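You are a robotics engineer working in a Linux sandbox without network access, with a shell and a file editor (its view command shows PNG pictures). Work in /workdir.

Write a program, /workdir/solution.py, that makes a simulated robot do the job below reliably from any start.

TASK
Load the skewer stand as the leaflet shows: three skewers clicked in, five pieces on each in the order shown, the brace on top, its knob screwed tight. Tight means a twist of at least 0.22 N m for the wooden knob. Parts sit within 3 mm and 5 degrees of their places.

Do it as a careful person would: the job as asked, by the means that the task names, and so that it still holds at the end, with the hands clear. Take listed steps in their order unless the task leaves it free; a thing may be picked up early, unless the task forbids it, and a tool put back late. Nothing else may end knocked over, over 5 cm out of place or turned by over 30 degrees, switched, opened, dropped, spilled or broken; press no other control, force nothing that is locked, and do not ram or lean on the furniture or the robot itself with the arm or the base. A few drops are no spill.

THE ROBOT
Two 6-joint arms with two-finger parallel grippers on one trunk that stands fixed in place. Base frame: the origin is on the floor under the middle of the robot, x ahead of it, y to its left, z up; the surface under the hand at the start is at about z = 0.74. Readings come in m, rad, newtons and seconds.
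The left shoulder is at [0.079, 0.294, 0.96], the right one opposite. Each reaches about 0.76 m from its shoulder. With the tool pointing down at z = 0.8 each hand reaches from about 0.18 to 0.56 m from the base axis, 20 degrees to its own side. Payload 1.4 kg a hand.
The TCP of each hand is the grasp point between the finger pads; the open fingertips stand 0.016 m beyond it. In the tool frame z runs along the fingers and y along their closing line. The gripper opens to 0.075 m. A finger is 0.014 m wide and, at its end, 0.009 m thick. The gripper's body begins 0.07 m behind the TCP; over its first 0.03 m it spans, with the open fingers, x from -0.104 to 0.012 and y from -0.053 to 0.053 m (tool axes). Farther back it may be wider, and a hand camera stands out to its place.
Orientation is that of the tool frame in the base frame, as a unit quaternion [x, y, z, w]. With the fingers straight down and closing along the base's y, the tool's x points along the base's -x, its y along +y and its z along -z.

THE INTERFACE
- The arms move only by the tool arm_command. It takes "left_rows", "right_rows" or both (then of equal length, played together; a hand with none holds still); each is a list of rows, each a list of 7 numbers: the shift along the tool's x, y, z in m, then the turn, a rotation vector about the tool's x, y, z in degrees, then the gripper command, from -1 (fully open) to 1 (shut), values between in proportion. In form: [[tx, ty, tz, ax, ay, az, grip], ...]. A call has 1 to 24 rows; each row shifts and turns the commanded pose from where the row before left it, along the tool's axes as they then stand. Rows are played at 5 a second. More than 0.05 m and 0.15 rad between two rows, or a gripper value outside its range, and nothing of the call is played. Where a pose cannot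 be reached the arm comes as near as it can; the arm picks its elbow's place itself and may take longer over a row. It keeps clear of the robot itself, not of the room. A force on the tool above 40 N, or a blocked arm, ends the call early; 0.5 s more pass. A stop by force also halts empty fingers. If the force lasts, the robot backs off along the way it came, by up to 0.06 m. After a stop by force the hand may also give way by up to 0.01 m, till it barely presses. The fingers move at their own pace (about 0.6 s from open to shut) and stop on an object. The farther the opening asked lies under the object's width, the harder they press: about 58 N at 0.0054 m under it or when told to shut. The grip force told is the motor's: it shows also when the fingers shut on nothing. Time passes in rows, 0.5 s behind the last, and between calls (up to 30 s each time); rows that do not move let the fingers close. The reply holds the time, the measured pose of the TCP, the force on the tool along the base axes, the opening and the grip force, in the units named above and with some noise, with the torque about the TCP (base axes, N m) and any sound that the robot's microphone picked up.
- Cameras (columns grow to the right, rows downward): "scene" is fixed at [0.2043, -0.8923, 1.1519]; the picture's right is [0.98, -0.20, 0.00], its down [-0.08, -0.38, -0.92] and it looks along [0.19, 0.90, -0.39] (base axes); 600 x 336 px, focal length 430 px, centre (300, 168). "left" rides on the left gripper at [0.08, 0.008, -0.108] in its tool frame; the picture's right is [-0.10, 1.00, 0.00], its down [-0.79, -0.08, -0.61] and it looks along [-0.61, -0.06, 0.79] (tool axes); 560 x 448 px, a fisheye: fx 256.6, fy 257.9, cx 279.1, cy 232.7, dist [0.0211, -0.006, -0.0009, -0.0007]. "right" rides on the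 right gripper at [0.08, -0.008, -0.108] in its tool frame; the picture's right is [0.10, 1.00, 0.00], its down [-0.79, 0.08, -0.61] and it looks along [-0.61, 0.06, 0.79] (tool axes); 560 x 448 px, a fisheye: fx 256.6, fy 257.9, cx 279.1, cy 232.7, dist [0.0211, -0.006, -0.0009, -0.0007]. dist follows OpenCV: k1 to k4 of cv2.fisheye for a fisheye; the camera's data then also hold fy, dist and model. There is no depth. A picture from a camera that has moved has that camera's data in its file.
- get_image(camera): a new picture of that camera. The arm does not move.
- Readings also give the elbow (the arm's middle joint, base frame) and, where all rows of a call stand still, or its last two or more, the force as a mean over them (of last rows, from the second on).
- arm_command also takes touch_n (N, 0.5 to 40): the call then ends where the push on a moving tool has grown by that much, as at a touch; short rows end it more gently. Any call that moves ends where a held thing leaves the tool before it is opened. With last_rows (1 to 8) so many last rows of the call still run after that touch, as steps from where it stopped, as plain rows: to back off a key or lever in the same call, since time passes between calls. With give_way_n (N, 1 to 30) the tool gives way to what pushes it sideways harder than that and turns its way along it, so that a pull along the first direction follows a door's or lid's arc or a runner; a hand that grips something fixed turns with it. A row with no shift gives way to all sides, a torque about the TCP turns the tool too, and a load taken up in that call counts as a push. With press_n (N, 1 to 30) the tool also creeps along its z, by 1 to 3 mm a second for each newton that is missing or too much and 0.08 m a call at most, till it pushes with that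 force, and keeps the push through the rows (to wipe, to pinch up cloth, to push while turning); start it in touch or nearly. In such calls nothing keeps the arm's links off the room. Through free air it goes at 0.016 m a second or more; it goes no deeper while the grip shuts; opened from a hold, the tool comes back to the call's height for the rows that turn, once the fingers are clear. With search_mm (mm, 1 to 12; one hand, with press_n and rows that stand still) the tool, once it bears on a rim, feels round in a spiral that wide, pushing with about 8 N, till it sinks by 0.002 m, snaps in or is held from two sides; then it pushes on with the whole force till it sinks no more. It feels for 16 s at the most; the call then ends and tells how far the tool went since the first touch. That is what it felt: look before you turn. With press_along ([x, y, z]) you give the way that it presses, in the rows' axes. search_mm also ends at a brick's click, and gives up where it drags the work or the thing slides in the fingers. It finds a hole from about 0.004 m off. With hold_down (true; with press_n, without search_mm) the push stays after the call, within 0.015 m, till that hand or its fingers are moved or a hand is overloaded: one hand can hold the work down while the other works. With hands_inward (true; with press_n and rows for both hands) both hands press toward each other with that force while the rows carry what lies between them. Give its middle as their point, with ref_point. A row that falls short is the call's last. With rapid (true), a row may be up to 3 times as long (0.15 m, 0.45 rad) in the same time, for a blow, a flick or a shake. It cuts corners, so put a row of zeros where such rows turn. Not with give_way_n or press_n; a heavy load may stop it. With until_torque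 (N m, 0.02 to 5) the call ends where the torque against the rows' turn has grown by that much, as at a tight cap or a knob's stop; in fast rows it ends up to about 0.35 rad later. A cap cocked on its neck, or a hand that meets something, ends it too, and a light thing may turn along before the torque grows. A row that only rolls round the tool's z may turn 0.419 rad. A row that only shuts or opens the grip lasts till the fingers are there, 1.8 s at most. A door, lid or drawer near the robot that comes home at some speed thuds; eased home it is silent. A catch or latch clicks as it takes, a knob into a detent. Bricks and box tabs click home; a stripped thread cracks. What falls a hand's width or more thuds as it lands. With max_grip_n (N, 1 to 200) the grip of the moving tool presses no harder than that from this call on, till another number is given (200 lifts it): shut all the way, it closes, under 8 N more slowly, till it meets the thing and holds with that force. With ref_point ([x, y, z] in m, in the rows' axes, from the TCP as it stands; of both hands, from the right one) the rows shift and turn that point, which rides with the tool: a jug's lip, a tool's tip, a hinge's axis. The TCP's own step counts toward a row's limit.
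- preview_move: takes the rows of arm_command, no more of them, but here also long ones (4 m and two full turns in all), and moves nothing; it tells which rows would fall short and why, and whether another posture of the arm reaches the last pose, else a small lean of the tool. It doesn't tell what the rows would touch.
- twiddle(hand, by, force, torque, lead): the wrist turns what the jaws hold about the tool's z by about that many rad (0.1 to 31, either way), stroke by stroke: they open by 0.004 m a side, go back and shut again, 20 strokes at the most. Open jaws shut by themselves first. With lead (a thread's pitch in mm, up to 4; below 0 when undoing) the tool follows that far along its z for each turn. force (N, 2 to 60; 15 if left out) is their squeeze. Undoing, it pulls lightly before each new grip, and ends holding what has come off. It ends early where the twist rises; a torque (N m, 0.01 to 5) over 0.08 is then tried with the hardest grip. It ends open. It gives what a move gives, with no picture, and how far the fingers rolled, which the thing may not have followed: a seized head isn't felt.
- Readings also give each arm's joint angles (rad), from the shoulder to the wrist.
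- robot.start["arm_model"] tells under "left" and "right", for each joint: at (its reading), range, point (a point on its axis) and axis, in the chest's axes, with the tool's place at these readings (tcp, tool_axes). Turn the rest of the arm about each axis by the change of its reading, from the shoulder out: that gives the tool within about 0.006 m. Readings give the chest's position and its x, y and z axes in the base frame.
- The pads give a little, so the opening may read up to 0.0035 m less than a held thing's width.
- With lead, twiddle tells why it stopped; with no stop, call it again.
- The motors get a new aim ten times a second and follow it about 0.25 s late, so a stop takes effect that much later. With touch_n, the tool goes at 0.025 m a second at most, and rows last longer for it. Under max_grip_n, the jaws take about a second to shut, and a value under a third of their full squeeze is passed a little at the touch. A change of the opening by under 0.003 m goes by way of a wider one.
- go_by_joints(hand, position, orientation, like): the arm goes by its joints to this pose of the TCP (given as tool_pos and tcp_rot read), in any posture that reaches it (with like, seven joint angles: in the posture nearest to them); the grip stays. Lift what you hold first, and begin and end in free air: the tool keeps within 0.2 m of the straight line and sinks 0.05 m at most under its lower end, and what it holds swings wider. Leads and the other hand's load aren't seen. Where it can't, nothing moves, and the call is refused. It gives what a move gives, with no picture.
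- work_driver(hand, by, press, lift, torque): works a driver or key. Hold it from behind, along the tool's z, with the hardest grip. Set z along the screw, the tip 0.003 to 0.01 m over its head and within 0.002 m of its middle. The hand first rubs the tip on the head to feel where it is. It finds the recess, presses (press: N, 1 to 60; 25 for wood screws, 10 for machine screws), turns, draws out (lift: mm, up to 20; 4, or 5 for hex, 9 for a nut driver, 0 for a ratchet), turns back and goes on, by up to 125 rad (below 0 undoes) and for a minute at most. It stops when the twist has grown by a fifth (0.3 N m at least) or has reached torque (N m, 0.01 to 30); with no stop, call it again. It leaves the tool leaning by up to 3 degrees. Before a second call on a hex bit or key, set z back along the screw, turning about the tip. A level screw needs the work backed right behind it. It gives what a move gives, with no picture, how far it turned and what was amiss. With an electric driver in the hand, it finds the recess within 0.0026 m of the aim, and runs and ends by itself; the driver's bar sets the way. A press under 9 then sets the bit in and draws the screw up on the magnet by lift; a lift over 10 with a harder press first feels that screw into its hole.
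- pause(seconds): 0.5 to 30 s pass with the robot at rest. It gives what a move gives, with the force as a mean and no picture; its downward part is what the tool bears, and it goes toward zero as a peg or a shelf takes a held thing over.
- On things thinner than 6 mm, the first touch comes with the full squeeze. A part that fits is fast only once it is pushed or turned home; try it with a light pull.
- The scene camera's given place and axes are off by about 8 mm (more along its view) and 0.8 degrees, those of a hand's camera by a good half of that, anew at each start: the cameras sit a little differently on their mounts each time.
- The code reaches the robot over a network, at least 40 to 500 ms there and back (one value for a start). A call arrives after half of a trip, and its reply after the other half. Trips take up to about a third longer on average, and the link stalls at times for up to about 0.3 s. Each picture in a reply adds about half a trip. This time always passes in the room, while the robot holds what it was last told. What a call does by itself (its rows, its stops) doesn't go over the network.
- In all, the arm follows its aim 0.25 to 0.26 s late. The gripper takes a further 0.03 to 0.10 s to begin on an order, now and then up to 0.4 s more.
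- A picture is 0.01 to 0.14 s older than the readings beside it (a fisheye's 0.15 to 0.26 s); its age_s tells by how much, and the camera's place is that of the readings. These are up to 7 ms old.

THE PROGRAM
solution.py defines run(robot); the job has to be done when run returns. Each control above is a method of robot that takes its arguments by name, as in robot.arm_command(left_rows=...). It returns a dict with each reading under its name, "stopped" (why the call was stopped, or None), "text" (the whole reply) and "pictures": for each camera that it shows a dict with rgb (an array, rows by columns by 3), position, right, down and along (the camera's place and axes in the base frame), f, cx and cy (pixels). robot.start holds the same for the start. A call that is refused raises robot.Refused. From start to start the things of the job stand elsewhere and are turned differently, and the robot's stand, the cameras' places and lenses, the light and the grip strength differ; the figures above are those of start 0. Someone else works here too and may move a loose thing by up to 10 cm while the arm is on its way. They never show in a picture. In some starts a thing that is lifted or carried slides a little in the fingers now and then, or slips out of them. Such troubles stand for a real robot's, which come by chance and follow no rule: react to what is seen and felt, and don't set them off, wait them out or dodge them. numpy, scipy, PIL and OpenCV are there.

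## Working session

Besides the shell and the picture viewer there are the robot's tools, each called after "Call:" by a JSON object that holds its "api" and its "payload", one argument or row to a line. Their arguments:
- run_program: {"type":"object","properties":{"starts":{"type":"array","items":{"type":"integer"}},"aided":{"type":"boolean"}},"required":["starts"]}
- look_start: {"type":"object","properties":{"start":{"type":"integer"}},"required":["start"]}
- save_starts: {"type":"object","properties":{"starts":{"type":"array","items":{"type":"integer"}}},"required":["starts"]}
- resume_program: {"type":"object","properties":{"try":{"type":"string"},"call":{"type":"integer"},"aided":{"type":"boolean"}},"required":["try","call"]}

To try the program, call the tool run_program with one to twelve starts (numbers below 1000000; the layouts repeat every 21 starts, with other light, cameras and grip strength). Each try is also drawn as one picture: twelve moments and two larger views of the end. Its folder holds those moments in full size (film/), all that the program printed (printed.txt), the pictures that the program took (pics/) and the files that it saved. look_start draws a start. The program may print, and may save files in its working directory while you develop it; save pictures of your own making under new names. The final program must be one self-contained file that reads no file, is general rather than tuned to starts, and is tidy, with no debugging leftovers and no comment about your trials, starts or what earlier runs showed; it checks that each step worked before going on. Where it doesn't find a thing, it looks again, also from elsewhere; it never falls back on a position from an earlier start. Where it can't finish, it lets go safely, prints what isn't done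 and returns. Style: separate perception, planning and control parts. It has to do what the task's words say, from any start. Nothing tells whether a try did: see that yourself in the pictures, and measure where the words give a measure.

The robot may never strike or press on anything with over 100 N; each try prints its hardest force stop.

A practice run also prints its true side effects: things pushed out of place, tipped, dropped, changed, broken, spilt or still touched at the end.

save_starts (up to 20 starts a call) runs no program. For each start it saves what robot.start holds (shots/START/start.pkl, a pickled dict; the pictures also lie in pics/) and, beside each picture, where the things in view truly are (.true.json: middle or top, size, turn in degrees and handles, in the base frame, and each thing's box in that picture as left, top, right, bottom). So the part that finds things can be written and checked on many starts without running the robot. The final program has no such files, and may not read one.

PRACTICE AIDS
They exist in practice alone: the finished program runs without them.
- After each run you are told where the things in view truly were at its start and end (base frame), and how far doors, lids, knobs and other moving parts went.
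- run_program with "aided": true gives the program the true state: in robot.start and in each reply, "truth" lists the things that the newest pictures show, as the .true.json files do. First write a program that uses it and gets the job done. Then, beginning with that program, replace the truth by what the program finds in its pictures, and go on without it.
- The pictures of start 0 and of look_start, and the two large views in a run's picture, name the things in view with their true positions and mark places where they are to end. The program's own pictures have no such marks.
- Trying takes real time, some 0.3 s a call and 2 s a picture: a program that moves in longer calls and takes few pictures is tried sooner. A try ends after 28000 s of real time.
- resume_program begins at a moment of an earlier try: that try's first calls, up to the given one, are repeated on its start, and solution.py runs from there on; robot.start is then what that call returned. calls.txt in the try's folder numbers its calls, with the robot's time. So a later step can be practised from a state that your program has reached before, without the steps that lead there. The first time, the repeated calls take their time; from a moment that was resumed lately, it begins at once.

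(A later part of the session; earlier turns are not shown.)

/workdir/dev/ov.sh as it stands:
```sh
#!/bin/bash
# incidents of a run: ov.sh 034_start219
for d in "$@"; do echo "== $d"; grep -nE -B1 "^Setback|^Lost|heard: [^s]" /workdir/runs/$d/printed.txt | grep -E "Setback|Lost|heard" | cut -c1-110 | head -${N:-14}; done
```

Call:
{"api": "run_program", "payload": {
  "starts": [222,223,226,227,228,229]
}}

```text
start 222: the program ran to its end; ended at 1026 s after 589 calls; force stops 0; side effects: none; picture: runs/037_start222/film.png
truly, at the start (base frame, m): skewer stand middle [0.415, -0.12, 0.831], turned -90.0 degrees; three-armed brace middle [0.364, -0.38, 0.773], turned -90.0 degrees; red onion piece middle [0.243, 0.08, 0.749], turned 83.0 degrees; red onion piece middle [0.655, 0.222, 0.749], turned -149.0 degrees; red onion piece middle [0.322, 0.248, 0.759], turned -54.0 degrees; pork cube middle [0.474, 0.229, 0.763], turned -165.0 degrees; pork cube middle [0.484, 0.023, 0.753], turned -59.0 degrees; pork cube middle [0.558, -0.073, 0.753], turned 33.0 degrees; pickle chunk middle [0.54, 0.232, 0.759], turned -20.0 degrees; pickle chunk middle [0.64, 0.158, 0.749], turned 139.0 degrees; pickle chunk middle [0.494, 0.137, 0.759], turned 103.0 degrees; smoked sausage chunk middle [0.552, 0.083, 0.761], turned -6.0 degrees; smoked sausage chunk middle [0.248, 0.179, 0.751], turned 179.0 degrees; smoked sausage chunk middle [0.59, 0.289, 0.751], turned 104.0 degrees; pineapple chunk middle [0.367, 0.15, 0.76], turned -81.0 degrees; pineapple chunk middle [0.456, 0.313, 0.75], turned 104.0 degrees
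truly, at the end (base frame, m): skewer stand middle [0.415, -0.12, 0.831], turned -90.0 degrees; three-armed brace middle [0.398, -0.12, 0.902], turned -90.0 degrees; red onion piece middle [0.447, -0.175, 0.779], turned 27.0 degrees; red onion piece middle [0.448, -0.065, 0.779], turned 161.0 degrees; red onion piece middle [0.35, -0.12, 0.779], turned -23.0 degrees; pork cube middle [0.447, -0.063, 0.802], turned 136.0 degrees; pork cube middle [0.446, -0.176, 0.802], turned -60.0 degrees; pork cube middle [0.352, -0.12, 0.802], turned 30.0 degrees; pickle chunk middle [0.352, -0.12, 0.825], turned -82.0 degrees; pickle chunk middle [0.447, -0.063, 0.825], turned 117.0 degrees; pickle chunk middle [0.446, -0.176, 0.825], turned 92.0 degrees; smoked sausage chunk middle [0.448, -0.176, 0.846], turned -1.0 degrees; smoked sausage chunk middle [0.351, -0.12, 0.846], turned 117.0 degrees; smoked sausage chunk middle [0.447, -0.064, 0.846], turned 100.0 degrees; pineapple chunk middle [0.446, -0.064, 0.867], turned -135.0 degrees; pineapple chunk middle [0.351, -0.119, 0.867], turned 30.0 degrees
944.  ] cost 0.30 tilt 25 hold 25
    ways ['1: 0.87', '1: 0.86']
    examine [-3.89 -1.82  0.75] tilt 1 agree 0.87
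    at [ 0.03 -0.78  0.21] [-0.19 -0.06  0.04] agree 0.85 short [-2.88 -1.9   1.11]
    gap 33.3 held [ 2.65 -0.73  0.6 ]
    in hand [-3.02 -0.07  0.51] [ 0.34 -0.53  0.11] agree 0.77
    stand [-0.37  2.72  1.04] [-0.   -0.16  0.17] agree 0.55
    miss [-0.25  1.7 ] height 22.0 lean 0.1
      aim [-0.05  0.25] twist 0.0 height 8.0
    in hand [-3.12  0.03  0.69] [ 0.81 -0.53  0.77] agree 0.83
    stand [0.34 2.62 1.31] [-0.07 -0.22  0.03] agree 0.54
    miss [0.71 0.12] height 7.6 lean 0.2
      aim [0.71 0.12] twist 0.0 height 7.6
      aim [-0.26 -0.94] twist 0.0 height 7.8
      aim [-1.04  0.4 ] twist 0.0 height 7.7
      aim [ 0.81 -0.05] twist 0.0 height 7.6
      aim [-1.12  0.74] twist 0.0 height 7.6
      aim [0.63 0.32] twist 0.0 height 7.5
    dipped 3.0 off [0.01 0.36] F [-0.6 -1.4 -2.1]
    thread: below mouth 3.0 then 5.1 [-0.4 -1.3 -0.5]
    stand [1.21 1.6  1.98] [ 0.58 -0.2   0.44] agree 0.63
    shows 0.7809484
    stand [2.11 0.16 2.97] [ 0.2  -0.51 -0.1 ] agree 0.50
[514] tighten right angle 3.49 tilt 5 [ 418.01 -119.25  946.96]
    stroke [ 417.45 -116.98  206.87] F [0.3 0.5 0. ] M [ 0.05 -0.27  0.05]
    stroke [ 417.37 -116.21  206.1 ] F [1.6 0.4 0.2] M [0.01 0.03 0.02]
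    stroke [ 417.09 -116.27  204.  ] F [3.5 2.6 0.2] M [-0.1   0.28  0.07]
    stroke [ 417.65 -116.    204.78] F [0.9 2.3 0.2] M [-0.01 -0.21  0.04]
    stroke [ 417.17 -115.86  204.48] F [1.7 1.9 0. ] M [-0.05 -0.06  0.06]
    stroke [ 417.37 -115.3   202.36] F [ 0.5  1.5 -0.2] M [ 0.15 -0.61  0.01]
    stroke [ 417.19 -115.79  200.37] F [-0.9  1.  -1.2] M [ 0.09 -0.43  0.02]
    stroke [ 417.55 -115.61  201.52] F [-0.9  0.5  0. ] M [ 0.13 -0.53  0.02]
    stroke [ 417.29 -115.77  200.87] F [-1.1  1.7 -0.1] M [ 0.16 -0.61  0.  ]
    stroke [ 417.24 -115.4   198.93] F [ 0.7  1.9 -0.8] M [ 0.01 -0.13  0.01]
    > 577 stopped in row 13 (right hand): the torque grew by the amount asked; the commanded pose is now the measured on
    stroke [ 415.83 -121.88  198.06] F [-1.7  1.2  0.7] M [-0.26 -0.26 -0.1 ]
      twist 0.10 [-0.11 -0.1   0.  ] az 135.2
      twist 0.25 [-0.07 -0.05  0.15] az 135.1
      twist 0.30 [-0.07 -0.07  0.2 ] az 135.0
      twist 0.37 [0.03 0.05 0.27] az 134.7
      twist 0.43 [ 0.   -0.03  0.33] az 134.3
      twist 0.43 [0.05 0.07 0.33] az 133.4
      twist 0.54 [0.21 0.15 0.44] az 132.6
The stand is loaded and its knob is tight.

start 223: the program ran to its end; ended at 648 s after 359 calls; force stops 0; side effects: none; picture: runs/037_start223/film.png
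truly, at the start (base frame, m): skewer stand middle [0.365, -0.12, 0.831], turned -90.0 degrees; three-armed brace middle [0.307, -0.516, 0.753], turned -16.0 degrees; red onion piece middle [0.417, 0.28, 0.749], turned 132.0 degrees; red onion piece middle [0.498, 0.298, 0.749], turned -90.0 degrees; red onion piece middle [0.254, 0.149, 0.759], turned -78.0 degrees; pork cube middle [0.561, 0.262, 0.753], turned 130.0 degrees; pork cube middle [0.526, -0.068, 0.753], turned 154.0 degrees; pork cube middle [0.217, -0.023, 0.753], turned 171.0 degrees; pickle chunk middle [0.201, 0.245, 0.749], turned 21.0 degrees; pickle chunk middle [0.569, 0.192, 0.749], turned 89.0 degrees; pickle chunk middle [0.338, 0.269, 0.754], turned -146.0 degrees; smoked sausage chunk middle [0.246, 0.3, 0.751], turned -113.0 degrees; smoked sausage chunk middle [0.52, 0.177, 0.761], turned 164.0 degrees; smoked sausage chunk middle [0.428, 0.026, 0.751], turned 105.0 degrees; pineapple chunk middle [0.488, 0.123, 0.76], turned -141.0 degrees; pineapple chunk middle [0.261, 0.206, 0.76], turned -94.0 degrees
truly, at the end (base frame, m): skewer stand middle [0.365, -0.12, 0.831], turned -90.0 degrees; three-armed brace middle [0.307, -0.516, 0.753], turned -16.0 degrees; red onion piece middle [0.301, -0.12, 0.779], turned -172.0 degrees; red onion piece middle [0.396, -0.065, 0.779], turned -127.0 degrees; red onion piece middle [0.396, -0.176, 0.779], turned -174.0 degrees; pork cube middle [0.301, -0.119, 0.802], turned 55.0 degrees; pork cube middle [0.396, -0.065, 0.802], turned 139.0 degrees; pork cube middle [0.396, -0.175, 0.802], turned 91.0 degrees; pickle chunk middle [0.203, 0.246, 0.749], turned 17.0 degrees; pickle chunk middle [0.301, -0.119, 0.825], turned 1.0 degrees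; pickle chunk middle [0.398, -0.064, 0.825], turned 91.0 degrees; smoked sausage chunk middle [0.246, 0.3, 0.751], turned -113.0 degrees; smoked sausage chunk middle [0.52, 0.177, 0.761], turned 164.0 degrees; smoked sausage chunk middle [0.428, 0.026, 0.751], turned 105.0 degrees; pineapple chunk middle [0.488, 0.123, 0.76], turned -142.0 degrees; pineapple chunk middle [0.282, 0.087, 0.76], turned -134.0 degrees
254.07 750.57] to [376.75 116.75 759.5 ] cost 11.00 tilt 8 hold -10
    > 351 left hand out of reach, approached as far as the arm can: row 1 (row 1: the arm would meet the robot's body; s
Setback with the pickle: out of reach
[351 631s] pickle left [199.37 254.07 750.57] to [376.75 116.75 759.5 ] cost 12.50 tilt 8 hold -10
    > 352 left hand out of reach, approached as far as the arm can: row 1 (row 1: the arm would meet the robot's body; s
Setback with the pickle: out of reach
[352 633s] pickle left [199.37 254.07 750.57] to [376.75 116.75 759.5 ] cost 14.00 tilt 8 hold -10
    > 353 left hand out of reach, approached as far as the arm can: row 1 (row 1: the arm would meet the robot's body; s
Setback with the pickle: out of reach
[353 635s] pickle left [199.37 254.07 750.57] to [376.75 116.75 759.5 ] cost 15.50 tilt 8 hold -10
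    > 354 left hand out of reach, approached as far as the arm can: row 1 (row 1: the arm would meet the robot's body; s
Setback with the pickle: out of reach
[354 637s] pickle left [199.37 254.07 750.57] to [376.75 116.75 759.5 ] cost 17.00 tilt 8 hold -10
    > 355 left hand out of reach, approached as far as the arm can: row 1 (row 1: the arm would meet the robot's body; s
Setback with the pickle: out of reach
[355 639s] pickle left [199.37 254.07 750.57] to [376.75 116.75 759.5 ] cost 18.50 tilt 8 hold -10
    > 356 left hand out of reach, approached as far as the arm can: row 1 (row 1: the arm would meet the robot's body; s
Setback with the pickle: out of reach
[356 641s] pickle left [199.37 254.07 750.57] to [376.75 116.75 759.5 ] cost 20.00 tilt 8 hold -10
    > 357 left hand out of reach, approached as far as the arm can: row 1 (row 1: the arm would meet the robot's body; s
Setback with the pickle: out of reach
[357 643s] pickle left [199.37 254.07 750.57] to [376.75 116.75 759.5 ] cost 21.50 tilt 8 hold -10
    > 358 left hand out of reach, approached as far as the arm can: row 1 (row 1: the arm would meet the robot's body; s
Setback with the pickle: out of reach
Traceback (most recent call last):
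  File "solution.py", line 2318, in run
    job.work()
    ~~~~~~~~^^
  File "solution.py", line 1913, in work
    self.load_stand()
    ~~~~~~~~~~~~~~~^^
  File "solution.py", line 1921, in load_stand
    raise Setback(f"no headway with the {kind.name}")
<run_path>.Setback: no headway with the pickle
Giving up: no headway with the pickle
Not done: 1 x pickle, 3 x sausage, 3 x pineapple, 1 x brace, 1 x knob, tightening the knob

start 226: the program ran to its end; ended at 1035 s after 591 calls; force stops 0; side effects: none; picture: runs/037_start226/film.png
truly, at the start (base frame, m): skewer stand middle [0.413, -0.118, 0.831], turned -91.0 degrees; three-armed brace middle [0.339, -0.378, 0.773], turned -99.0 degrees; red onion piece middle [0.503, 0.165, 0.759], turned 98.0 degrees; red onion piece middle [0.474, 0.036, 0.757], turned 46.0 degrees; red onion piece middle [0.503, 0.226, 0.759], turned 153.0 degrees; pork cube middle [0.367, 0.267, 0.759], turned -64.0 degrees; pork cube middle [0.546, 0.053, 0.763], turned -123.0 degrees; pork cube middle [0.553, -0.014, 0.753], turned 2.0 degrees; pickle chunk middle [0.276, 0.273, 0.749], turned -110.0 degrees; pickle chunk middle [0.641, 0.255, 0.749], turned 62.0 degrees; pickle chunk middle [0.505, 0.293, 0.749], turned 66.0 degrees; smoked sausage chunk middle [0.431, 0.201, 0.761], turned -35.0 degrees; smoked sausage chunk middle [0.347, 0.188, 0.761], turned -68.0 degrees; smoked sausage chunk middle [0.447, 0.315, 0.751], turned -78.0 degrees; pineapple chunk middle [0.631, 0.173, 0.75], turned 102.0 degrees; pineapple chunk middle [0.244, 0.188, 0.75], turned -153.0 degrees
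truly, at the end (base frame, m): skewer stand middle [0.413, -0.118, 0.831], turned -91.0 degrees; three-armed brace middle [0.397, -0.118, 0.902], turned -91.0 degrees; red onion piece middle [0.349, -0.116, 0.779], turned 110.0 degrees; red onion piece middle [0.443, -0.175, 0.779], turned -158.0 degrees; red onion piece middle [0.447, -0.064, 0.779], turned 135.0 degrees; pork cube middle [0.447, -0.065, 0.802], turned -122.0 degrees; pork cube middle [0.35, -0.116, 0.802], turned -121.0 degrees; pork cube middle [0.442, -0.175, 0.802], turned 29.0 degrees; pickle chunk middle [0.348, -0.117, 0.825], turned -116.0 degrees; pickle chunk middle [0.447, -0.065, 0.825], turned 18.0 degrees; pickle chunk middle [0.443, -0.175, 0.825], turned 18.0 degrees; smoked sausage chunk middle [0.445, -0.063, 0.846], turned -57.0 degrees; smoked sausage chunk middle [0.443, -0.174, 0.846], turned -95.0 degrees; smoked sausage chunk middle [0.348, -0.116, 0.846], turned -154.0 degrees; pineapple chunk middle [0.445, -0.175, 0.867], turned 42.0 degrees; pineapple chunk middle [0.349, -0.117, 0.867], turned -1.0 degrees
.80
    stand [-0.02  3.16  0.8 ] [0.27 0.08 0.38] agree 0.65
    miss [1.62 0.64] height 8.1 lean 0.3
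      aim [1.62 0.64] twist 0.0 height 8.1
      aim [-1.78 -0.1 ] twist 0.0 height 7.9
      aim [0.33 0.02] twist 0.0 height 7.7
    dipped 2.7 off [ 0.41 -0.12] F [-0.8 -1.3 -1.5]
    thread: below mouth 2.7 then 5.5 [-0.3 -0.1 -1.2]
    stand [ 3.5  -0.62  2.06] [ 0.09 -0.64  0.45] agree 0.63
    shows 0.7886132
    stand [-0.55  2.33  1.75] [ 0.06 -0.11  0.37] agree 0.45
[501] tighten right angle 3.49 tilt 5 [ 407.53 -115.05  945.75]
    stroke [ 407.6  -116.36  206.76] F [ 1.7  1.4 -1.2] M [0.03 0.   0.04]
    stroke [ 408.87 -116.92  206.21] F [2.  0.5 0.3] M [-0.02  0.    0.06]
    stroke [ 408.84 -117.78  205.34] F [3.  1.4 1.2] M [-0.1   0.29  0.05]
    stroke [ 408.18 -117.22  202.86] F [2.2 0.9 0.4] M [-0.03  0.07  0.05]
    stroke [ 407.92 -116.22  203.  ] F [3.6 1.5 0.7] M [-0.1   0.23  0.01]
    stroke [ 407.79 -116.09  201.54] F [ 2.2  0.8 -0.4] M [ 0.02 -0.05  0.07]
    stroke [ 407.91 -116.03  201.71] F [-1.5 -0.2  0. ] M [ 0.21 -0.63  0.02]
    stroke [ 408.14 -116.41  201.55] F [2.8 1.5 1.1] M [-0.07  0.16  0.01]
    stroke [ 407.42 -115.51  199.4 ] F [-0.5 -0.6  0.1] M [ 0.2  -0.47  0.03]
    stroke [ 408.88 -117.3   199.79] F [ 0.2  0.5 -0.4] M [ 0.1  -0.32  0.04]
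    > 564 stopped in row 8 (right hand): the torque grew by the amount asked; the commanded pose is now the measured one
    stroke [ 409.02 -116.99  197.59] F [-0.4  0.1  1.8] M [-0.02 -0.46 -0.03]
      twist 0.06 [ 0.   -0.33  0.03] az 173.1
      twist 0.07 [0.   0.03 0.04] az 172.5
      twist 0.13 [0.02 0.25 0.1 ] az 172.0
      twist 0.08 [0.03 0.48 0.05] az 171.2
      twist 0.12 [0.07 0.5  0.09] az 170.2
      twist 0.13 [0.06 0.52 0.1 ] az 169.5
      twist 0.10 [0.05 0.56 0.07] az 168.6
      twist 0.10 [0.06 0.56 0.07] az 167.6
      twist 0.13 [0.08 0.29 0.1 ] az 166.6
      twist 0.10 [0.06 0.26 0.07] az 165.8
      twist 0.13 [0.15 0.53 0.1 ] az 164.8
      twist 0.13 [0.1  0.21 0.1 ] az 163.8
    > 580 stopped in row 4 (right hand): the torque grew by the amount asked; the commanded pose is now the measured one
    stroke [ 409.08 -116.62  198.49] F [-0.6 -0.2  0. ] M [ 0.17 -0.37 -0.08]
      twist 0.18 [ 0.1 -0.2  0.1] az -153.4
      twist 0.19 [ 0.11 -0.14  0.11] az -153.4
      twist 0.32 [ 0.07 -0.04  0.24] az -153.6
      twist 0.36 [-0.02  0.06  0.28] az -153.9
      twist 0.42 [-0.08  0.16  0.34] az -154.8
The stand is loaded and its knob is tight.

start 227: the program ran to its end; ended at 1007 s after 594 calls; force stops 0; side effects: none; picture: runs/037_start227/film.png
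truly, at the start (base frame, m): skewer stand middle [0.465, -0.07, 0.831], turned -90.0 degrees; three-armed brace middle [0.407, -0.389, 0.773], turned -69.0 degrees; red onion piece middle [0.416, 0.135, 0.759], turned -91.0 degrees; red onion piece middle [0.59, 0.293, 0.759], turned 21.0 degrees; red onion piece middle [0.297, 0.252, 0.749], turned 103.0 degrees; pork cube middle [0.671, 0.216, 0.753], turned 31.0 degrees; pork cube middle [0.663, 0.328, 0.753], turned 31.0 degrees; pork cube middle [0.302, 0.029, 0.753], turned 35.0 degrees; pickle chunk middle [0.443, 0.348, 0.749], turned -25.0 degrees; pickle chunk middle [0.626, -0.075, 0.749], turned 113.0 degrees; pickle chunk middle [0.55, 0.194, 0.759], turned 154.0 degrees; smoked sausage chunk middle [0.526, 0.348, 0.751], turned -16.0 degrees; smoked sausage chunk middle [0.365, 0.292, 0.761], turned -7.0 degrees; smoked sausage chunk middle [0.578, 0.079, 0.756], turned -174.0 degrees; pineapple chunk middle [0.338, 0.342, 0.75], turned -106.0 degrees; pineapple chunk middle [0.617, -0.008, 0.75], turned -136.0 degrees
truly, at the end (base frame, m): skewer stand middle [0.465, -0.07, 0.831], turned -90.0 degrees; three-armed brace middle [0.474, -0.084, 0.902], turned 30.0 degrees; red onion piece middle [0.497, -0.126, 0.779], turned -118.0 degrees; red onion piece middle [0.498, -0.014, 0.779], turned -5.0 degrees; red onion piece middle [0.401, -0.069, 0.779], turned 66.0 degrees; pork cube middle [0.498, -0.015, 0.802], turned -30.0 degrees; pork cube middle [0.402, -0.071, 0.802], turned -31.0 degrees; pork cube middle [0.497, -0.126, 0.802], turned 25.0 degrees; pickle chunk middle [0.497, -0.014, 0.825], turned -68.0 degrees; pickle chunk middle [0.498, -0.126, 0.825], turned 95.0 degrees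; pickle chunk middle [0.402, -0.07, 0.825], turned 160.0 degrees; smoked sausage chunk middle [0.401, -0.069, 0.846], turned -62.0 degrees; smoked sausage chunk middle [0.498, -0.015, 0.846], turned -22.0 degrees; smoked sausage chunk middle [0.496, -0.126, 0.846], turned -117.0 degrees; pineapple chunk middle [0.497, -0.014, 0.867], turned -120.0 degrees; pineapple chunk middle [0.496, -0.125, 0.867], turned -135.0 degrees
3 held [ 0.5  -1.16  2.26]
    in hand [1.55 0.45 2.34] [-0.22  0.32  1.85] agree 0.69
    stand [-2.73  1.86  2.33] [0.09 0.14 0.53] agree 0.48
    miss [-0.69  3.51] height 15.7 lean 1.0
      aim [-0.69  3.51] twist 0.0 height 15.7
      aim [-0.35  0.02] twist 0.0 height 8.4
    in hand [1.84 0.37 1.65] [0.45 0.44 0.17] agree 0.73
    stand [-2.09  1.62  1.76] [0.1  0.11 0.58] agree 0.48
    miss [0.69 0.38] height 9.4 lean 1.6
      aim [0.69 0.38] twist 0.0 height 9.4
      aim [-1.45 -0.52] twist 0.0 height 10.9
      aim [-0.25 -0.51] twist 0.0 height 11.1
    dipped 0.7 off [0.98 1.25] F [-0.1  0.   0.1]
    thread: below mouth 0.7 then 3.0 [ 0.6 -2.  -2.5]
    pulled 1.7 [ 0.8 -0.3 -4.2]
    stand [0.17 2.83 3.32] [0.74 0.25 0.58] agree 0.49
    shows 0.7477687
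    stand [2.99 1.46 3.28] [ 0.56 -0.29 -0.25] agree 0.53
[523] tighten right angle 2.44 tilt 15 [459.62 -73.38 947.26]
    stroke [454.23 -68.74 201.62] F [-2.  -2.1 -0.3] M [ 0.36 -0.24  0.04]
    stroke [454.03 -68.14 209.88] F [ 1.7 -0.5  3.6] M [ 0.27 -0.07  0.06]
    stroke [453.91 -68.7  207.1 ] F [-2.3 -2.3  0.5] M [ 0.23 -0.14  0.04]
    stroke [453.66 -68.33 207.61] F [-3.7 -3.  -0.1] M [ 0.51 -0.38  0.04]
    stroke [454.03 -68.63 206.73] F [-2.9 -2.8  0. ] M [ 0.35 -0.24  0.04]
    stroke [454.44 -69.25 207.67] F [-2.1 -1.   0.3] M [ 0.11 -0.01  0.06]
    stroke [453.24 -67.61 206.24] F [-2.3 -2.3 -1.3] M [ 0.36 -0.26  0.07]
    stroke [454.17 -68.78 206.39] F [-5.2 -4.2  0.1] M [ 0.55 -0.41  0.06]
    stroke [454.36 -68.41 206.73] F [-2.8 -3.6 -0.8] M [ 0.51 -0.37  0.03]
    stroke [453.72 -69.04 206.28] F [-3.5 -1.9 -0.2] M [ 0.36 -0.3   0.05]
    stroke [453.16 -68.18 204.41] F [-3.2 -1.2  0.2] M [ 0.19 -0.09  0.07]
    stroke [453.92 -68.21 203.37] F [-2.9 -3.  -3.1] M [ 0.49 -0.34  0.02]
    stroke [453.82 -67.71 204.66] F [-3.8 -2.6  0.4] M [ 0.5  -0.39  0.03]
    stroke [453.86 -68.96 203.73] F [-2.3 -2.2 -0.6] M [ 0.2  -0.13  0.02]
    > 582 stopped in row 18 (right hand): the torque grew by the amount asked; the commanded pose is now the measured on
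    stroke [452.35 -71.73 204.32] F [ 1.2 -0.4 -0.1] M [ 0.15  0.   -0.06]
      twist 0.10 [ 0.13 -0.01  0.04] az 81.5
      twist 0.19 [0.08 0.   0.13] az 81.3
      twist 0.30 [ 0.08 -0.02  0.24] az 81.2
      twist 0.36 [0.13 0.01 0.3 ] az 80.4
      twist 0.38 [ 0.17 -0.01  0.32] az 79.8
      twist 0.39 [ 0.15 -0.03  0.33] az 78.8
      twist 0.40 [ 0.13 -0.05  0.34] az 77.9
The stand is loaded and its knob is tight.

start 228: the program ran to its end; ended at 1017 s after 602 calls; force stops 0; side effects: none; picture: runs/037_start228/film.png
truly, at the start (base frame, m): skewer stand middle [0.465, -0.07, 0.831], turned -90.0 degrees; three-armed brace middle [0.533, -0.494, 0.75], turned 18.0 degrees; red onion piece middle [0.452, 0.256, 0.759], turned 149.0 degrees; red onion piece middle [0.692, 0.272, 0.749], turned -98.0 degrees; red onion piece middle [0.559, 0.139, 0.759], turned 137.0 degrees; pork cube middle [0.449, 0.341, 0.753], turned 96.0 degrees; pork cube middle [0.65, 0.35, 0.753], turned -107.0 degrees; pork cube middle [0.549, 0.258, 0.763], turned -29.0 degrees; pickle chunk middle [0.577, 0.349, 0.749], turned 123.0 degrees; pickle chunk middle [0.626, 0.047, 0.749], turned -126.0 degrees; pickle chunk middle [0.324, 0.282, 0.759], turned -41.0 degrees; smoked sausage chunk middle [0.499, 0.32, 0.756], turned 88.0 degrees; smoked sausage chunk middle [0.293, 0.18, 0.751], turned 126.0 degrees; smoked sausage chunk middle [0.633, 0.232, 0.761], turned 85.0 degrees; pineapple chunk middle [0.301, 0.101, 0.75], turned -173.0 degrees; pineapple chunk middle [0.491, 0.103, 0.76], turned 116.0 degrees
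truly, at the end (base frame, m): skewer stand middle [0.465, -0.07, 0.831], turned -90.0 degrees; three-armed brace middle [0.473, -0.083, 0.902], turned 31.0 degrees; red onion piece middle [0.401, -0.07, 0.779], turned 138.0 degrees; red onion piece middle [0.497, -0.015, 0.779], turned -128.0 degrees; red onion piece middle [0.496, -0.126, 0.779], turned 142.0 degrees; pork cube middle [0.496, -0.126, 0.802], turned 138.0 degrees; pork cube middle [0.498, -0.015, 0.802], turned -130.0 degrees; pork cube middle [0.401, -0.07, 0.802], turned -15.0 degrees; pickle chunk middle [0.401, -0.069, 0.825], turned 42.0 degrees; pickle chunk middle [0.496, -0.014, 0.825], turned -102.0 degrees; pickle chunk middle [0.497, -0.126, 0.825], turned -83.0 degrees; smoked sausage chunk middle [0.401, -0.069, 0.846], turned 91.0 degrees; smoked sausage chunk middle [0.497, -0.125, 0.846], turned 104.0 degrees; smoked sausage chunk middle [0.498, -0.014, 0.846], turned 66.0 degrees; pineapple chunk middle [0.401, -0.07, 0.867], turned -119.0 degrees; pineapple chunk middle [0.497, -0.126, 0.867], turned 120.0 degrees
1.42] agree 0.91
    stand [-0.06  4.01  2.39] [ 0.44 -0.1   0.21] agree 0.46
    miss [0.07 2.45] height 21.1 lean 1.6
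      aim [ 1.28 -0.78] twist 0.0 height 5.6
      aim [-1.33 -1.06] twist 0.0 height 5.4
      aim [-0.38  0.57] twist 0.0 height 5.0
    in hand [ 0.27  0.24 -0.84] [ 0.88 -0.58  1.42] agree 0.84
    stand [-0.25  2.54  2.17] [ 0.36 -0.08 -0.12] agree 0.49
    miss [-0.64  0.37] height 5.7 lean 1.2
      aim [-0.64  0.37] twist 0.0 height 5.7
      aim [1.87 0.94] twist 0.0 height 5.6
      aim [-1.61 -0.58] twist 0.0 height 6.2
      aim [-0.4   0.02] twist 0.0 height 6.0
    dipped 2.7 off [0.48 0.62] F [ 0.  -1.5 -0.1]
    thread: below mouth 2.7 then 5.5 [-0.9 -1.6 -0.3]
    stand [1.3  0.89 2.49] [ 0.38 -0.05  0.68] agree 0.66
    shows 0.7998921
    stand [2.21 2.09 3.14] [ 0.58 -0.12  0.04] agree 0.43
[531] tighten right angle 2.44 tilt 20 [471.69 -73.67 947.13]
    stroke [467.42 -71.   201.52] F [-2.8 -3.7 -1.2] M [ 0.36 -0.24  0.06]
    stroke [467.74 -71.92 206.45] F [-2.6 -1.5 -2.8] M [ 0.21 -0.12  0.04]
    stroke [468.58 -72.25 209.68] F [-1.5 -3.2  0. ] M [ 0.27 -0.2   0.04]
    stroke [468.   -72.13 207.81] F [-1.6 -3.2  0.4] M [ 0.5  -0.32  0.05]
    stroke [467.96 -71.71 206.61] F [-2.1 -1.7 -0.1] M [ 0.22 -0.12  0.03]
    stroke [467.75 -71.23 205.25] F [-1.7 -2.3  0.7] M [ 0.31 -0.23  0.06]
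    stroke [467.44 -71.33 204.99] F [-1.8 -2.   0.2] M [0.04 0.01 0.04]
    stroke [467.82 -71.59 205.4 ] F [-1.9 -2.  -0.8] M [-0.02  0.09  0.03]
    stroke [467.87 -71.61 203.89] F [ 0.3 -0.5  0.3] M [0.08 0.   0.03]
    stroke [467.68 -70.78 206.3 ] F [-3.9 -2.6  0.2] M [ 0.47 -0.36  0.01]
    stroke [467.88 -71.47 204.46] F [-2.5 -3.  -1. ] M [ 0.04 -0.04  0.01]
    stroke [468.38 -72.01 204.23] F [-0.6 -1.6 -0.7] M [-0.25  0.16  0.04]
    stroke [467.93 -70.89 199.77] F [-2.4 -2.6  0. ] M [ 0.4  -0.36  0.06]
    stroke [468.09 -71.59 200.79] F [-2.9 -4.2 -1.1] M [ 0.4  -0.28  0.04]
    > 590 stopped in row 16 (right hand): the torque grew by the amount asked; the commanded pose is now the measured on
    stroke [466.51 -73.69 202.87] F [ 0.7 -0.2  1.1] M [ 0.31 -0.04 -0.07]
      twist 0.09 [ 0.52 -0.07  0.02] az 90.3
      twist 0.17 [ 0.14 -0.02  0.1 ] az 90.1
      twist 0.27 [-0.03 -0.01  0.2 ] az 89.9
      twist 0.35 [-0.2   0.02  0.28] az 89.5
      twist 0.34 [ 0.12 -0.03  0.27] az 88.2
      twist 0.38 [-0.22  0.03  0.31] az 87.5
      twist 0.45 [-0.17  0.    0.38] az 87.0
The stand is loaded and its knob is tight.

start 229: the program ran to its end; ended at 1432 s after 972 calls; force stops 0; side effects: none; picture: runs/037_start229/film.png
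truly, at the start (base frame, m): skewer stand middle [0.465, -0.07, 0.831], turned -90.0 degrees; three-armed brace middle [0.402, -0.352, 0.773], turned -92.0 degrees; red onion piece middle [0.416, 0.135, 0.759], turned -91.0 degrees; red onion piece middle [0.31, 0.353, 0.749], turned 73.0 degrees; red onion piece middle [0.367, 0.237, 0.759], turned 171.0 degrees; pork cube middle [0.674, 0.334, 0.753], turned 58.0 degrees; pork cube middle [0.654, 0.203, 0.759], turned 117.0 degrees; pork cube middle [0.536, 0.367, 0.753], turned 20.0 degrees; pickle chunk middle [0.512, 0.073, 0.749], turned -71.0 degrees; pickle chunk middle [0.292, -0.013, 0.749], turned 178.0 degrees; pickle chunk middle [0.368, 0.319, 0.755], turned -92.0 degrees; smoked sausage chunk middle [0.436, 0.244, 0.761], turned 80.0 degrees; smoked sausage chunk middle [0.603, 0.347, 0.751], turned 13.0 degrees; smoked sausage chunk middle [0.539, 0.255, 0.761], turned -170.0 degrees; pineapple chunk middle [0.294, 0.056, 0.75], turned -71.0 degrees; pineapple chunk middle [0.354, 0.135, 0.76], turned -101.0 degrees
truly, at the end (base frame, m): skewer stand middle [0.465, -0.07, 0.831], turned -90.0 degrees; three-armed brace middle [0.449, -0.071, 0.902], turned -90.0 degrees; red onion piece middle [0.498, -0.126, 0.779], turned -100.0 degrees; red onion piece middle [0.401, -0.069, 0.779], turned -2.0 degrees; red onion piece middle [0.498, -0.014, 0.779], turned 153.0 degrees; pork cube middle [0.497, -0.127, 0.802], turned 29.0 degrees; pork cube middle [0.497, -0.014, 0.802], turned 68.0 degrees; pork cube middle [0.402, -0.07, 0.802], turned -31.0 degrees; pickle chunk middle [0.4, -0.071, 0.825], turned 5.0 degrees; pickle chunk middle [0.496, -0.126, 0.825], turned 149.0 degrees; pickle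 chunk middle [0.497, -0.016, 0.825], turned -178.0 degrees; smoked sausage chunk middle [0.497, -0.125, 0.846], turned 27.0 degrees; smoked sausage chunk middle [0.401, -0.069, 0.846], turned -22.0 degrees; smoked sausage chunk middle [0.497, -0.014, 0.846], turned 164.0 degrees; pineapple chunk middle [0.4, -0.07, 0.867], turned -166.0 degrees; pineapple chunk middle [0.496, -0.125, 0.867], turned -165.0 degrees
h the knob: it isn't to be seen
    follow stand [-0.46  0.69  0.  ] [0.39, 0.29, 0.29, 0.32, 0.4, 0.39, 0.39, 0.3, 0.29, 0.29, 0.29]
search 796 12 {'skewer': 0, 'onion': 0, 'pork': 0, 'pickle': 0, 'sausage': 0, 'pineapple': 0, 'brace': 0, 'knob': 0}
Setback with the knob: it isn't to be seen
    follow stand [-0.53  0.    0.  ] [0.37, 0.26, 0.26, 0.27, 0.35, 0.36, 0.36, 0.27, 0.27, 0.26, 0.26]
search 821 12 {'skewer': 0, 'onion': 0, 'pork': 0, 'pickle': 0, 'sausage': 0, 'pineapple': 0, 'brace': 0, 'knob': 0}
Setback with the knob: it isn't to be seen
    follow stand [-1.11  0.73 -0.  ] [0.42, 0.3, 0.31, 0.35, 0.42, 0.42, 0.42, 0.32, 0.31, 0.3, 0.29]
search 845 11 {'skewer': 0, 'onion': 0, 'pork': 0, 'pickle': 0, 'sausage': 0, 'pineapple': 0, 'brace': 0, 'knob': 0}
Setback with the knob: it isn't to be seen
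    follow stand [ 0.47 -0.08  0.  ] [0.38, 0.29, 0.29, 0.31, 0.39, 0.38, 0.39, 0.29, 0.3, 0.3, 0.28]
search 871 12 {'skewer': 0, 'onion': 0, 'pork': 0, 'pickle': 0, 'sausage': 0, 'pineapple': 0, 'brace': 0, 'knob': 0}
Setback with the knob: it isn't to be seen
    follow stand [-0.49 -0.12  0.  ] [0.36, 0.25, 0.25, 0.27, 0.35, 0.37, 0.36, 0.26, 0.27, 0.26, 0.26]
search 896 12 {'skewer': 0, 'onion': 0, 'pork': 0, 'pickle': 0, 'sausage': 0, 'pineapple': 0, 'brace': 0, 'knob': 0}
Setback with the knob: it isn't to be seen
    follow stand [-0.95  0.95 -0.  ] [0.4, 0.29, 0.3, 0.33, 0.4, 0.39, 0.39, 0.3, 0.3, 0.28, 0.28]
search 920 11 {'skewer': 0, 'onion': 0, 'pork': 0, 'pickle': 0, 'sausage': 0, 'pineapple': 0, 'brace': 0, 'knob': 0}
Setback with the knob: it isn't to be seen
    follow stand [-0.32  0.32  0.  ] [0.41, 0.31, 0.31, 0.34, 0.41, 0.41, 0.41, 0.32, 0.32, 0.3, 0.3]
search 946 12 {'skewer': 0, 'onion': 0, 'pork': 0, 'pickle': 0, 'sausage': 0, 'pineapple': 0, 'brace': 0, 'knob': 0}
Setback with the knob: it isn't to be seen
    follow stand [-0.23  0.85  0.  ] [0.38, 0.25, 0.27, 0.27, 0.36, 0.38, 0.38, 0.27, 0.27, 0.27, 0.26]
search 971 12 {'skewer': 0, 'onion': 0, 'pork': 0, 'pickle': 0, 'sausage': 0, 'pineapple': 0, 'brace': 0, 'knob': 0}
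Traceback (most recent call last):
  File "solution.py", line 2318, in run
    job.work()
    ~~~~~~~~^^
  File "solution.py", line 1913, in work
    self.load_stand()
    ~~~~~~~~~~~~~~~^^
  File "solution.py", line 1921, in load_stand
    raise Setback(f"no headway with the {kind.name}")
<run_path>.Setback: no headway with the knob
Giving up: no headway with the knob
Not done: 1 x knob, tightening the knob
```

```bash
cd /workdir; N=30 dev/ov.sh 037_start222 037_start226 037_start227 037_start228; grep -nE "^\[|Setback|survey|search|heard|left the tool" runs/037_start229/printed.txt | head -48 | cut -c1-140; sed -n 1,20p runs/037_start229/printed.txt | grep -i knob
```

```text
== 037_start222
121:Setback with the onion: out of reach
323:Setback with the sausage: out of reach
326:Setback with the sausage: out of reach
== 037_start226
132:    > 146 heard: thud
233:Setback with the pickle: it lies otherwise than it seemed
239:Setback with the pickle: the jaws missed it
242:Setback with the pickle: it isn't where it was
266:Setback with the pickle: it lies otherwise than it seemed
394:Setback with the pineapple: it didn't stay in its place
== 037_start227
363:    > 403 heard: thud
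365:Setback with the pineapple: it slipped out of the jaws
== 037_start228
165:Setback with the pork: it isn't where it was
187:Setback with the pork: it isn't to be seen
220:    > 254 heard: thud
382:Setback with the pineapple: it isn't where it was
429:Setback with the knob: it sits askew in the jaws
18:survey 24 stand [473.22 -74.27 740.  ] {'skewer': 3, 'onion': 3, 'pork': 3, 'pickle': 3, 'sausage': 3, 'pineapple': 3, 'brace': 1, 'knob'
19:[24 26s] skewer right [ 568.29 -418.04  774.5 ] to [409.22 -73.59 770.5 ] cost 0.25 tilt 25 hold 25
39:    > 48 heard: snap
43:[51 70s] skewer right [ 570.43 -362.51  774.5 ] to [ 504.63 -130.03  770.5 ] cost 0.25 tilt 25 hold 25
60:    > 69 heard: snap
64:[72 97s] skewer right [ 571.8  -307.34  774.5 ] to [505.81 -19.19 770.5 ] cost 0.27 tilt 25 hold 25
85:    > 97 heard: snap
89:[100 130s] onion left [321.05 349.53 750.37] to [409.22 -73.59 840.5 ] cost 1.49 tilt 32 hold 32
106:[118 161s] onion right [425.87 131.22 760.17] to [ 504.63 -130.03  840.5 ] cost 1.58 tilt 32 hold 32
125:[141 199s] onion left [378.12 233.73 760.57] to [505.81 -19.19 840.5 ] cost 1.64 tilt 38 hold 38
143:[162 231s] pork left [548.33 363.53 753.13] to [409.22 -73.59 836.  ] cost 1.06 tilt 32 hold 32
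163:[180 260s] pork left [684.57 327.33 753.66] to [ 504.63 -130.03  881.  ] cost 2.71 tilt 50 hold 50
181:[200 291s] pork left [663.66 197.21 759.39] to [505.81 -19.19 836.  ] cost 3.83 tilt 44 hold 64
199:[223 327s] pickle right [300.36 -15.33 748.99] to [ 504.63 -130.03  840.  ] cost 0.69 tilt 25 hold 25
217:[245 363s] pickle left [520.46  69.03 749.64] to [409.22 -73.59 840.  ] cost 0.88 tilt 32 hold 32
236:[268 401s] pickle left [379.67 314.7  753.3 ] to [505.81 -19.19 840.  ] cost 1.04 tilt 21 hold 38
255:[290 436s] sausage left [613.96 341.19 752.09] to [409.22 -73.59 850.  ] cost 0.58 tilt 32 hold 32
273:[308 464s] sausage left [549.28 250.48 762.7 ] to [505.81 -19.19 850.  ] cost 0.73 tilt 38 hold 38
292:[328 491s] sausage right [448.1  240.29 761.37] to [ 504.63 -130.03  850.  ] cost 1.83 tilt 50 hold 50
310:[350 526s] pineapple right [303.05  53.42 750.95] to [409.22 -73.59 871.5 ] cost 0.33 tilt 18 hold 18
329:[370 559s] pineapple right [363.89 131.15 760.96] to [ 504.63 -130.03  871.5 ] cost 0.41 tilt 18 hold 18
348:[391 590s] pineapple left [438.94 296.91 761.38] to [505.81 -19.19 871.5 ] cost 0.76 tilt 38 hold 38
369:[417 625s] brace right [ 423.02 -356.2   764.95] to [473.22 -74.27 895.5 ] cost 0.20 tilt 18 hold 18
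394:[442 657s] knob right [ 658.24 -397.66  766.06] to [473.22 -74.27 944.  ] cost 0.62 tilt 38 hold 38
417:    > 468 heard: thud
420:Setback with the knob: it didn't stay in its place
422:search 496 12 {'skewer': 0, 'onion': 0, 'pork': 0, 'pickle': 0, 'sausage': 0, 'pineapple': 0, 'brace': 0, 'knob': 0}
423:Setback with the knob: it isn't to be seen
425:search 521 12 {'skewer': 0, 'onion': 0, 'pork': 0, 'pickle': 0, 'sausage': 0, 'pineapple': 0, 'brace': 0, 'knob': 0}
426:Setback with the knob: it isn't to be seen
428:search 545 11 {'skewer': 0, 'onion': 0, 'pork': 0, 'pickle': 0, 'sausage': 0, 'pineapple': 0, 'brace': 0, 'knob': 0}
429:Setback with the knob: it isn't to be seen
431:search 571 12 {'skewer': 0, 'onion': 0, 'pork': 0, 'pickle': 0, 'sausage': 0, 'pineapple': 0, 'brace': 0, 'knob': 0}
432:Setback with the knob: it isn't to be seen
434:search 596 12 {'skewer': 0, 'onion': 0, 'pork': 0, 'pickle': 0, 'sausage': 0, 'pineapple': 0, 'brace': 0, 'knob': 0}
435:Setback with the knob: it isn't to be seen
437:search 620 11 {'skewer': 0, 'onion': 0, 'pork': 0, 'pickle': 0, 'sausage': 0, 'pineapple': 0, 'brace': 0, 'knob': 0}
438:Setback with the knob: it isn't to be seen
440:search 646 12 {'skewer': 0, 'onion': 0, 'pork': 0, 'pickle': 0, 'sausage': 0, 'pineapple': 0, 'brace': 0, 'knob': 0}
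441:Setback with the knob: it isn't to be seen
443:search 671 12 {'skewer': 0, 'onion': 0, 'pork': 0, 'pickle': 0, 'sausage': 0, 'pineapple': 0, 'brace': 0, 'knob': 0}
444:Setback with the knob: it isn't to be seen
446:search 695 11 {'skewer': 0, 'onion': 0, 'pork': 0, 'pickle': 0, 'sausage': 0, 'pineapple': 0, 'brace': 0, 'knob': 0}
447:Setback with the knob: it isn't to be seen
449:search 721 12 {'skewer': 0, 'onion': 0, 'pork': 0, 'pickle': 0, 'sausage': 0, 'pineapple': 0, 'brace': 0, 'knob': 0}
450:Setback with the knob: it isn't to be seen
452:search 746 12 {'skewer': 0, 'onion': 0, 'pork': 0, 'pickle': 0, 'sausage': 0, 'pineapple': 0, 'brace': 0, 'knob': 0}
453:Setback with the knob: it isn't to be seen
    new knob [ 658.24 -397.66  766.06] tilt 0 score 0.92 4
survey 24 stand [473.22 -74.27 740.  ] {'skewer': 3, 'onion': 3, 'pork': 3, 'pickle': 3, 'sausage': 3, 'pineapple': 3, 'brace': 1, 'knob': 1}
```

```bash
cd /workdir; awk '/pickle (left|right)/{c++} c>=3' runs/037_start223/printed.txt | head -60 | cut -c1-200
```

```text
[283 503s] pickle left [331.87 271.71 750.89] to [392.34 -61.66 840.01] cost 0.98 tilt 15 hold 25
    ways ['20: 0.77', '22: 0.81', '86: 0.73', '2: 0.63']
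    examine [-0.4   0.68  2.86] tilt 20 agree 0.77
    at [-0.36  0.12 -0.01] [-0.46 -1.06  1.23] agree 0.68 short [0.42 0.47 0.16]
    gap 28.0 held [0.46 0.39 0.15]
    in hand [-0.54 -0.37 -0.56] [-1.65  2.84  0.86] agree 0.79
    stand [1.71 0.28 0.83] [ 0.05 -0.06  0.27] agree 0.81
    miss [ 0.91 -1.03] height 23.7 lean 3.1
      aim [ 2.66 -0.27] twist 0.0 height 2.9
      aim [0.64 0.77] twist 0.0 height 3.3
    in hand [-0.62 -0.34 -0.59] [-1.85  1.89  0.44] agree 0.85
    stand [1.39 0.01 1.95] [ 0.06 -0.05 -0.13] agree 0.81
    miss [0.5  0.43] height 2.3 lean 1.1
      aim [ 0.44 -0.26] twist 0.0 height 9.1
    dipped 5.8 off [-0.4   0.21] F [-1.   1.2  0.2]
    lowered 84.5 of 87.0 off [ 0.83 -1.38] F [-0.1  0.1  1. ] gap 28.0
    stand [ 2.16 -0.94  1.85] [ 0.08 -0.18  0.14] agree 0.78
    shows 0.9938676
[304 541s] pineapple left [255.14 207.43 760.8 ] to [275.63  85.63 760.  ] cost 0.13 tilt 10 hold -10
    ways ['1: 0.88', '1: 0.88']
    examine [ 0.5  -0.24 -0.25] tilt 1 agree 0.88
    at [-0.43 -0.41  0.13] [-0.16  0.01 -0.07] agree 0.81 short [-0.12 -0.32  1.74]
    gap 29.7 held [-0.15 -0.32  1.73]
    in hand [-0.54 -0.46 -2.74] [-0.19  0.84 -0.65] agree 0.83
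    > 314 stopped in row 5 (left hand): the force on the tool changed by as much as was asked; the commanded pose now li
    set down [0.68 0.34 2.23]
[316 568s] pickle left [195.65 246.56 749.77] to [376.75 116.75 759.5 ] cost 1.47 tilt 10 hold -10
    ways ['8: 0.55', '8: 0.56', '15: 0.69', '78: 0.46']
    examine [ 1.68 -1.32  2.03] tilt 15 agree 0.69
Setback with the pickle: it lies otherwise than it seemed
[318 571s] pickle right [197.33 245.24 751.8 ] to [ 392.64 -172.51  840.01] cost 2.63 tilt 16 hold -30
    ways ['10: 0.78', '6: 0.77', '5: 0.78', '94: 0.55']
    examine [ 0.23  6.61 -0.59] tilt 10 agree 0.78
    at [ 0.61 -0.46 -5.  ] [-0.09 -0.1   1.35] agree 0.65 short [-0.41 -4.58  9.78]
    at [ 1.06  0.68 -2.9 ] [-0.04 -0.03  0.05] agree 0.67 short [-1.35  0.64 11.35]
Setback with the pickle: the jaws don't get round it
[333 597s] pickle right [197.85 252.14 750.77] to [ 392.64 -172.51  840.01] cost 3.05 tilt 22 hold -30
    ways ['10: 0.79', '10: 0.74', '3: 0.74', '86: 0.58']
    examine [-1.   -0.68  0.5 ] tilt 10 agree 0.79
    at [ 2.23  0.89 -4.36] [ 0.45 -1.16 -1.55] agree 0.69 short [-3.43 -3.23  9.7 ]
    at [ 2.21  2.39 -4.61] [-0.05  0.55  0.5 ] agree 0.70 short [-3.75 -4.38 10.77]
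Setback with the pickle: the jaws don't get round it
[344 612s] pickle left [199.37 254.07 750.57] to [376.75 116.75 759.5 ] cost 3.50 tilt 8 hold -10
    > 346 left hand out of reach, approached as far as the arm can: row 7 (row 7: the arm would meet the robot's body; s
Setback with the pickle: out of reach
[346 621s] pickle left [199.37 254.07 750.57] to [376.75 116.75 759.5 ] cost 5.00 tilt 8 hold -10
    > 347 left hand out of reach, approached as far as the arm can: row 1 (row 1: the arm would meet the robot's body; s
Setback with the pickle: out of reach
[347 623s] pickle left [199.37 254.07 750.57] to [376.75 116.75 759.5 ] cost 6.50 tilt 8 hold -10
    > 348 left hand out of reach, approached as far as the arm can: row 1 (row 1: the arm would meet the robot's body; s
Setback with the pickle: out of reach
[348 625s] pickle left [199.37 254.07 750.57] to [376.75 116.75 759.5 ] cost 8.00 tilt 8 hold -10
    > 349 left hand out of reach, approached as far as the arm can: row 1 (row 1: the arm would meet the robot's body; s
Setback with the pickle: out of reach
[349 627s] pickle left [199.37 254.07 750.57] to [376.75 116.75 759.5 ] cost 9.50 tilt 8 hold -10
    > 350 left hand out of reach, approached as far as the arm can: row 1 (row 1: the arm would meet the robot's body; s
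Setback with the pickle: out of reach
[350 629s] pickle left [199.37 254.07 750.57] to [376.75 116.75 759.5 ] cost 11.00 tilt 8 hold -10
    > 351 left hand out of reach, approached as far as the arm can: row 1 (row 1: the arm would meet the robot's body; s
Setback with the pickle: out of reach
```

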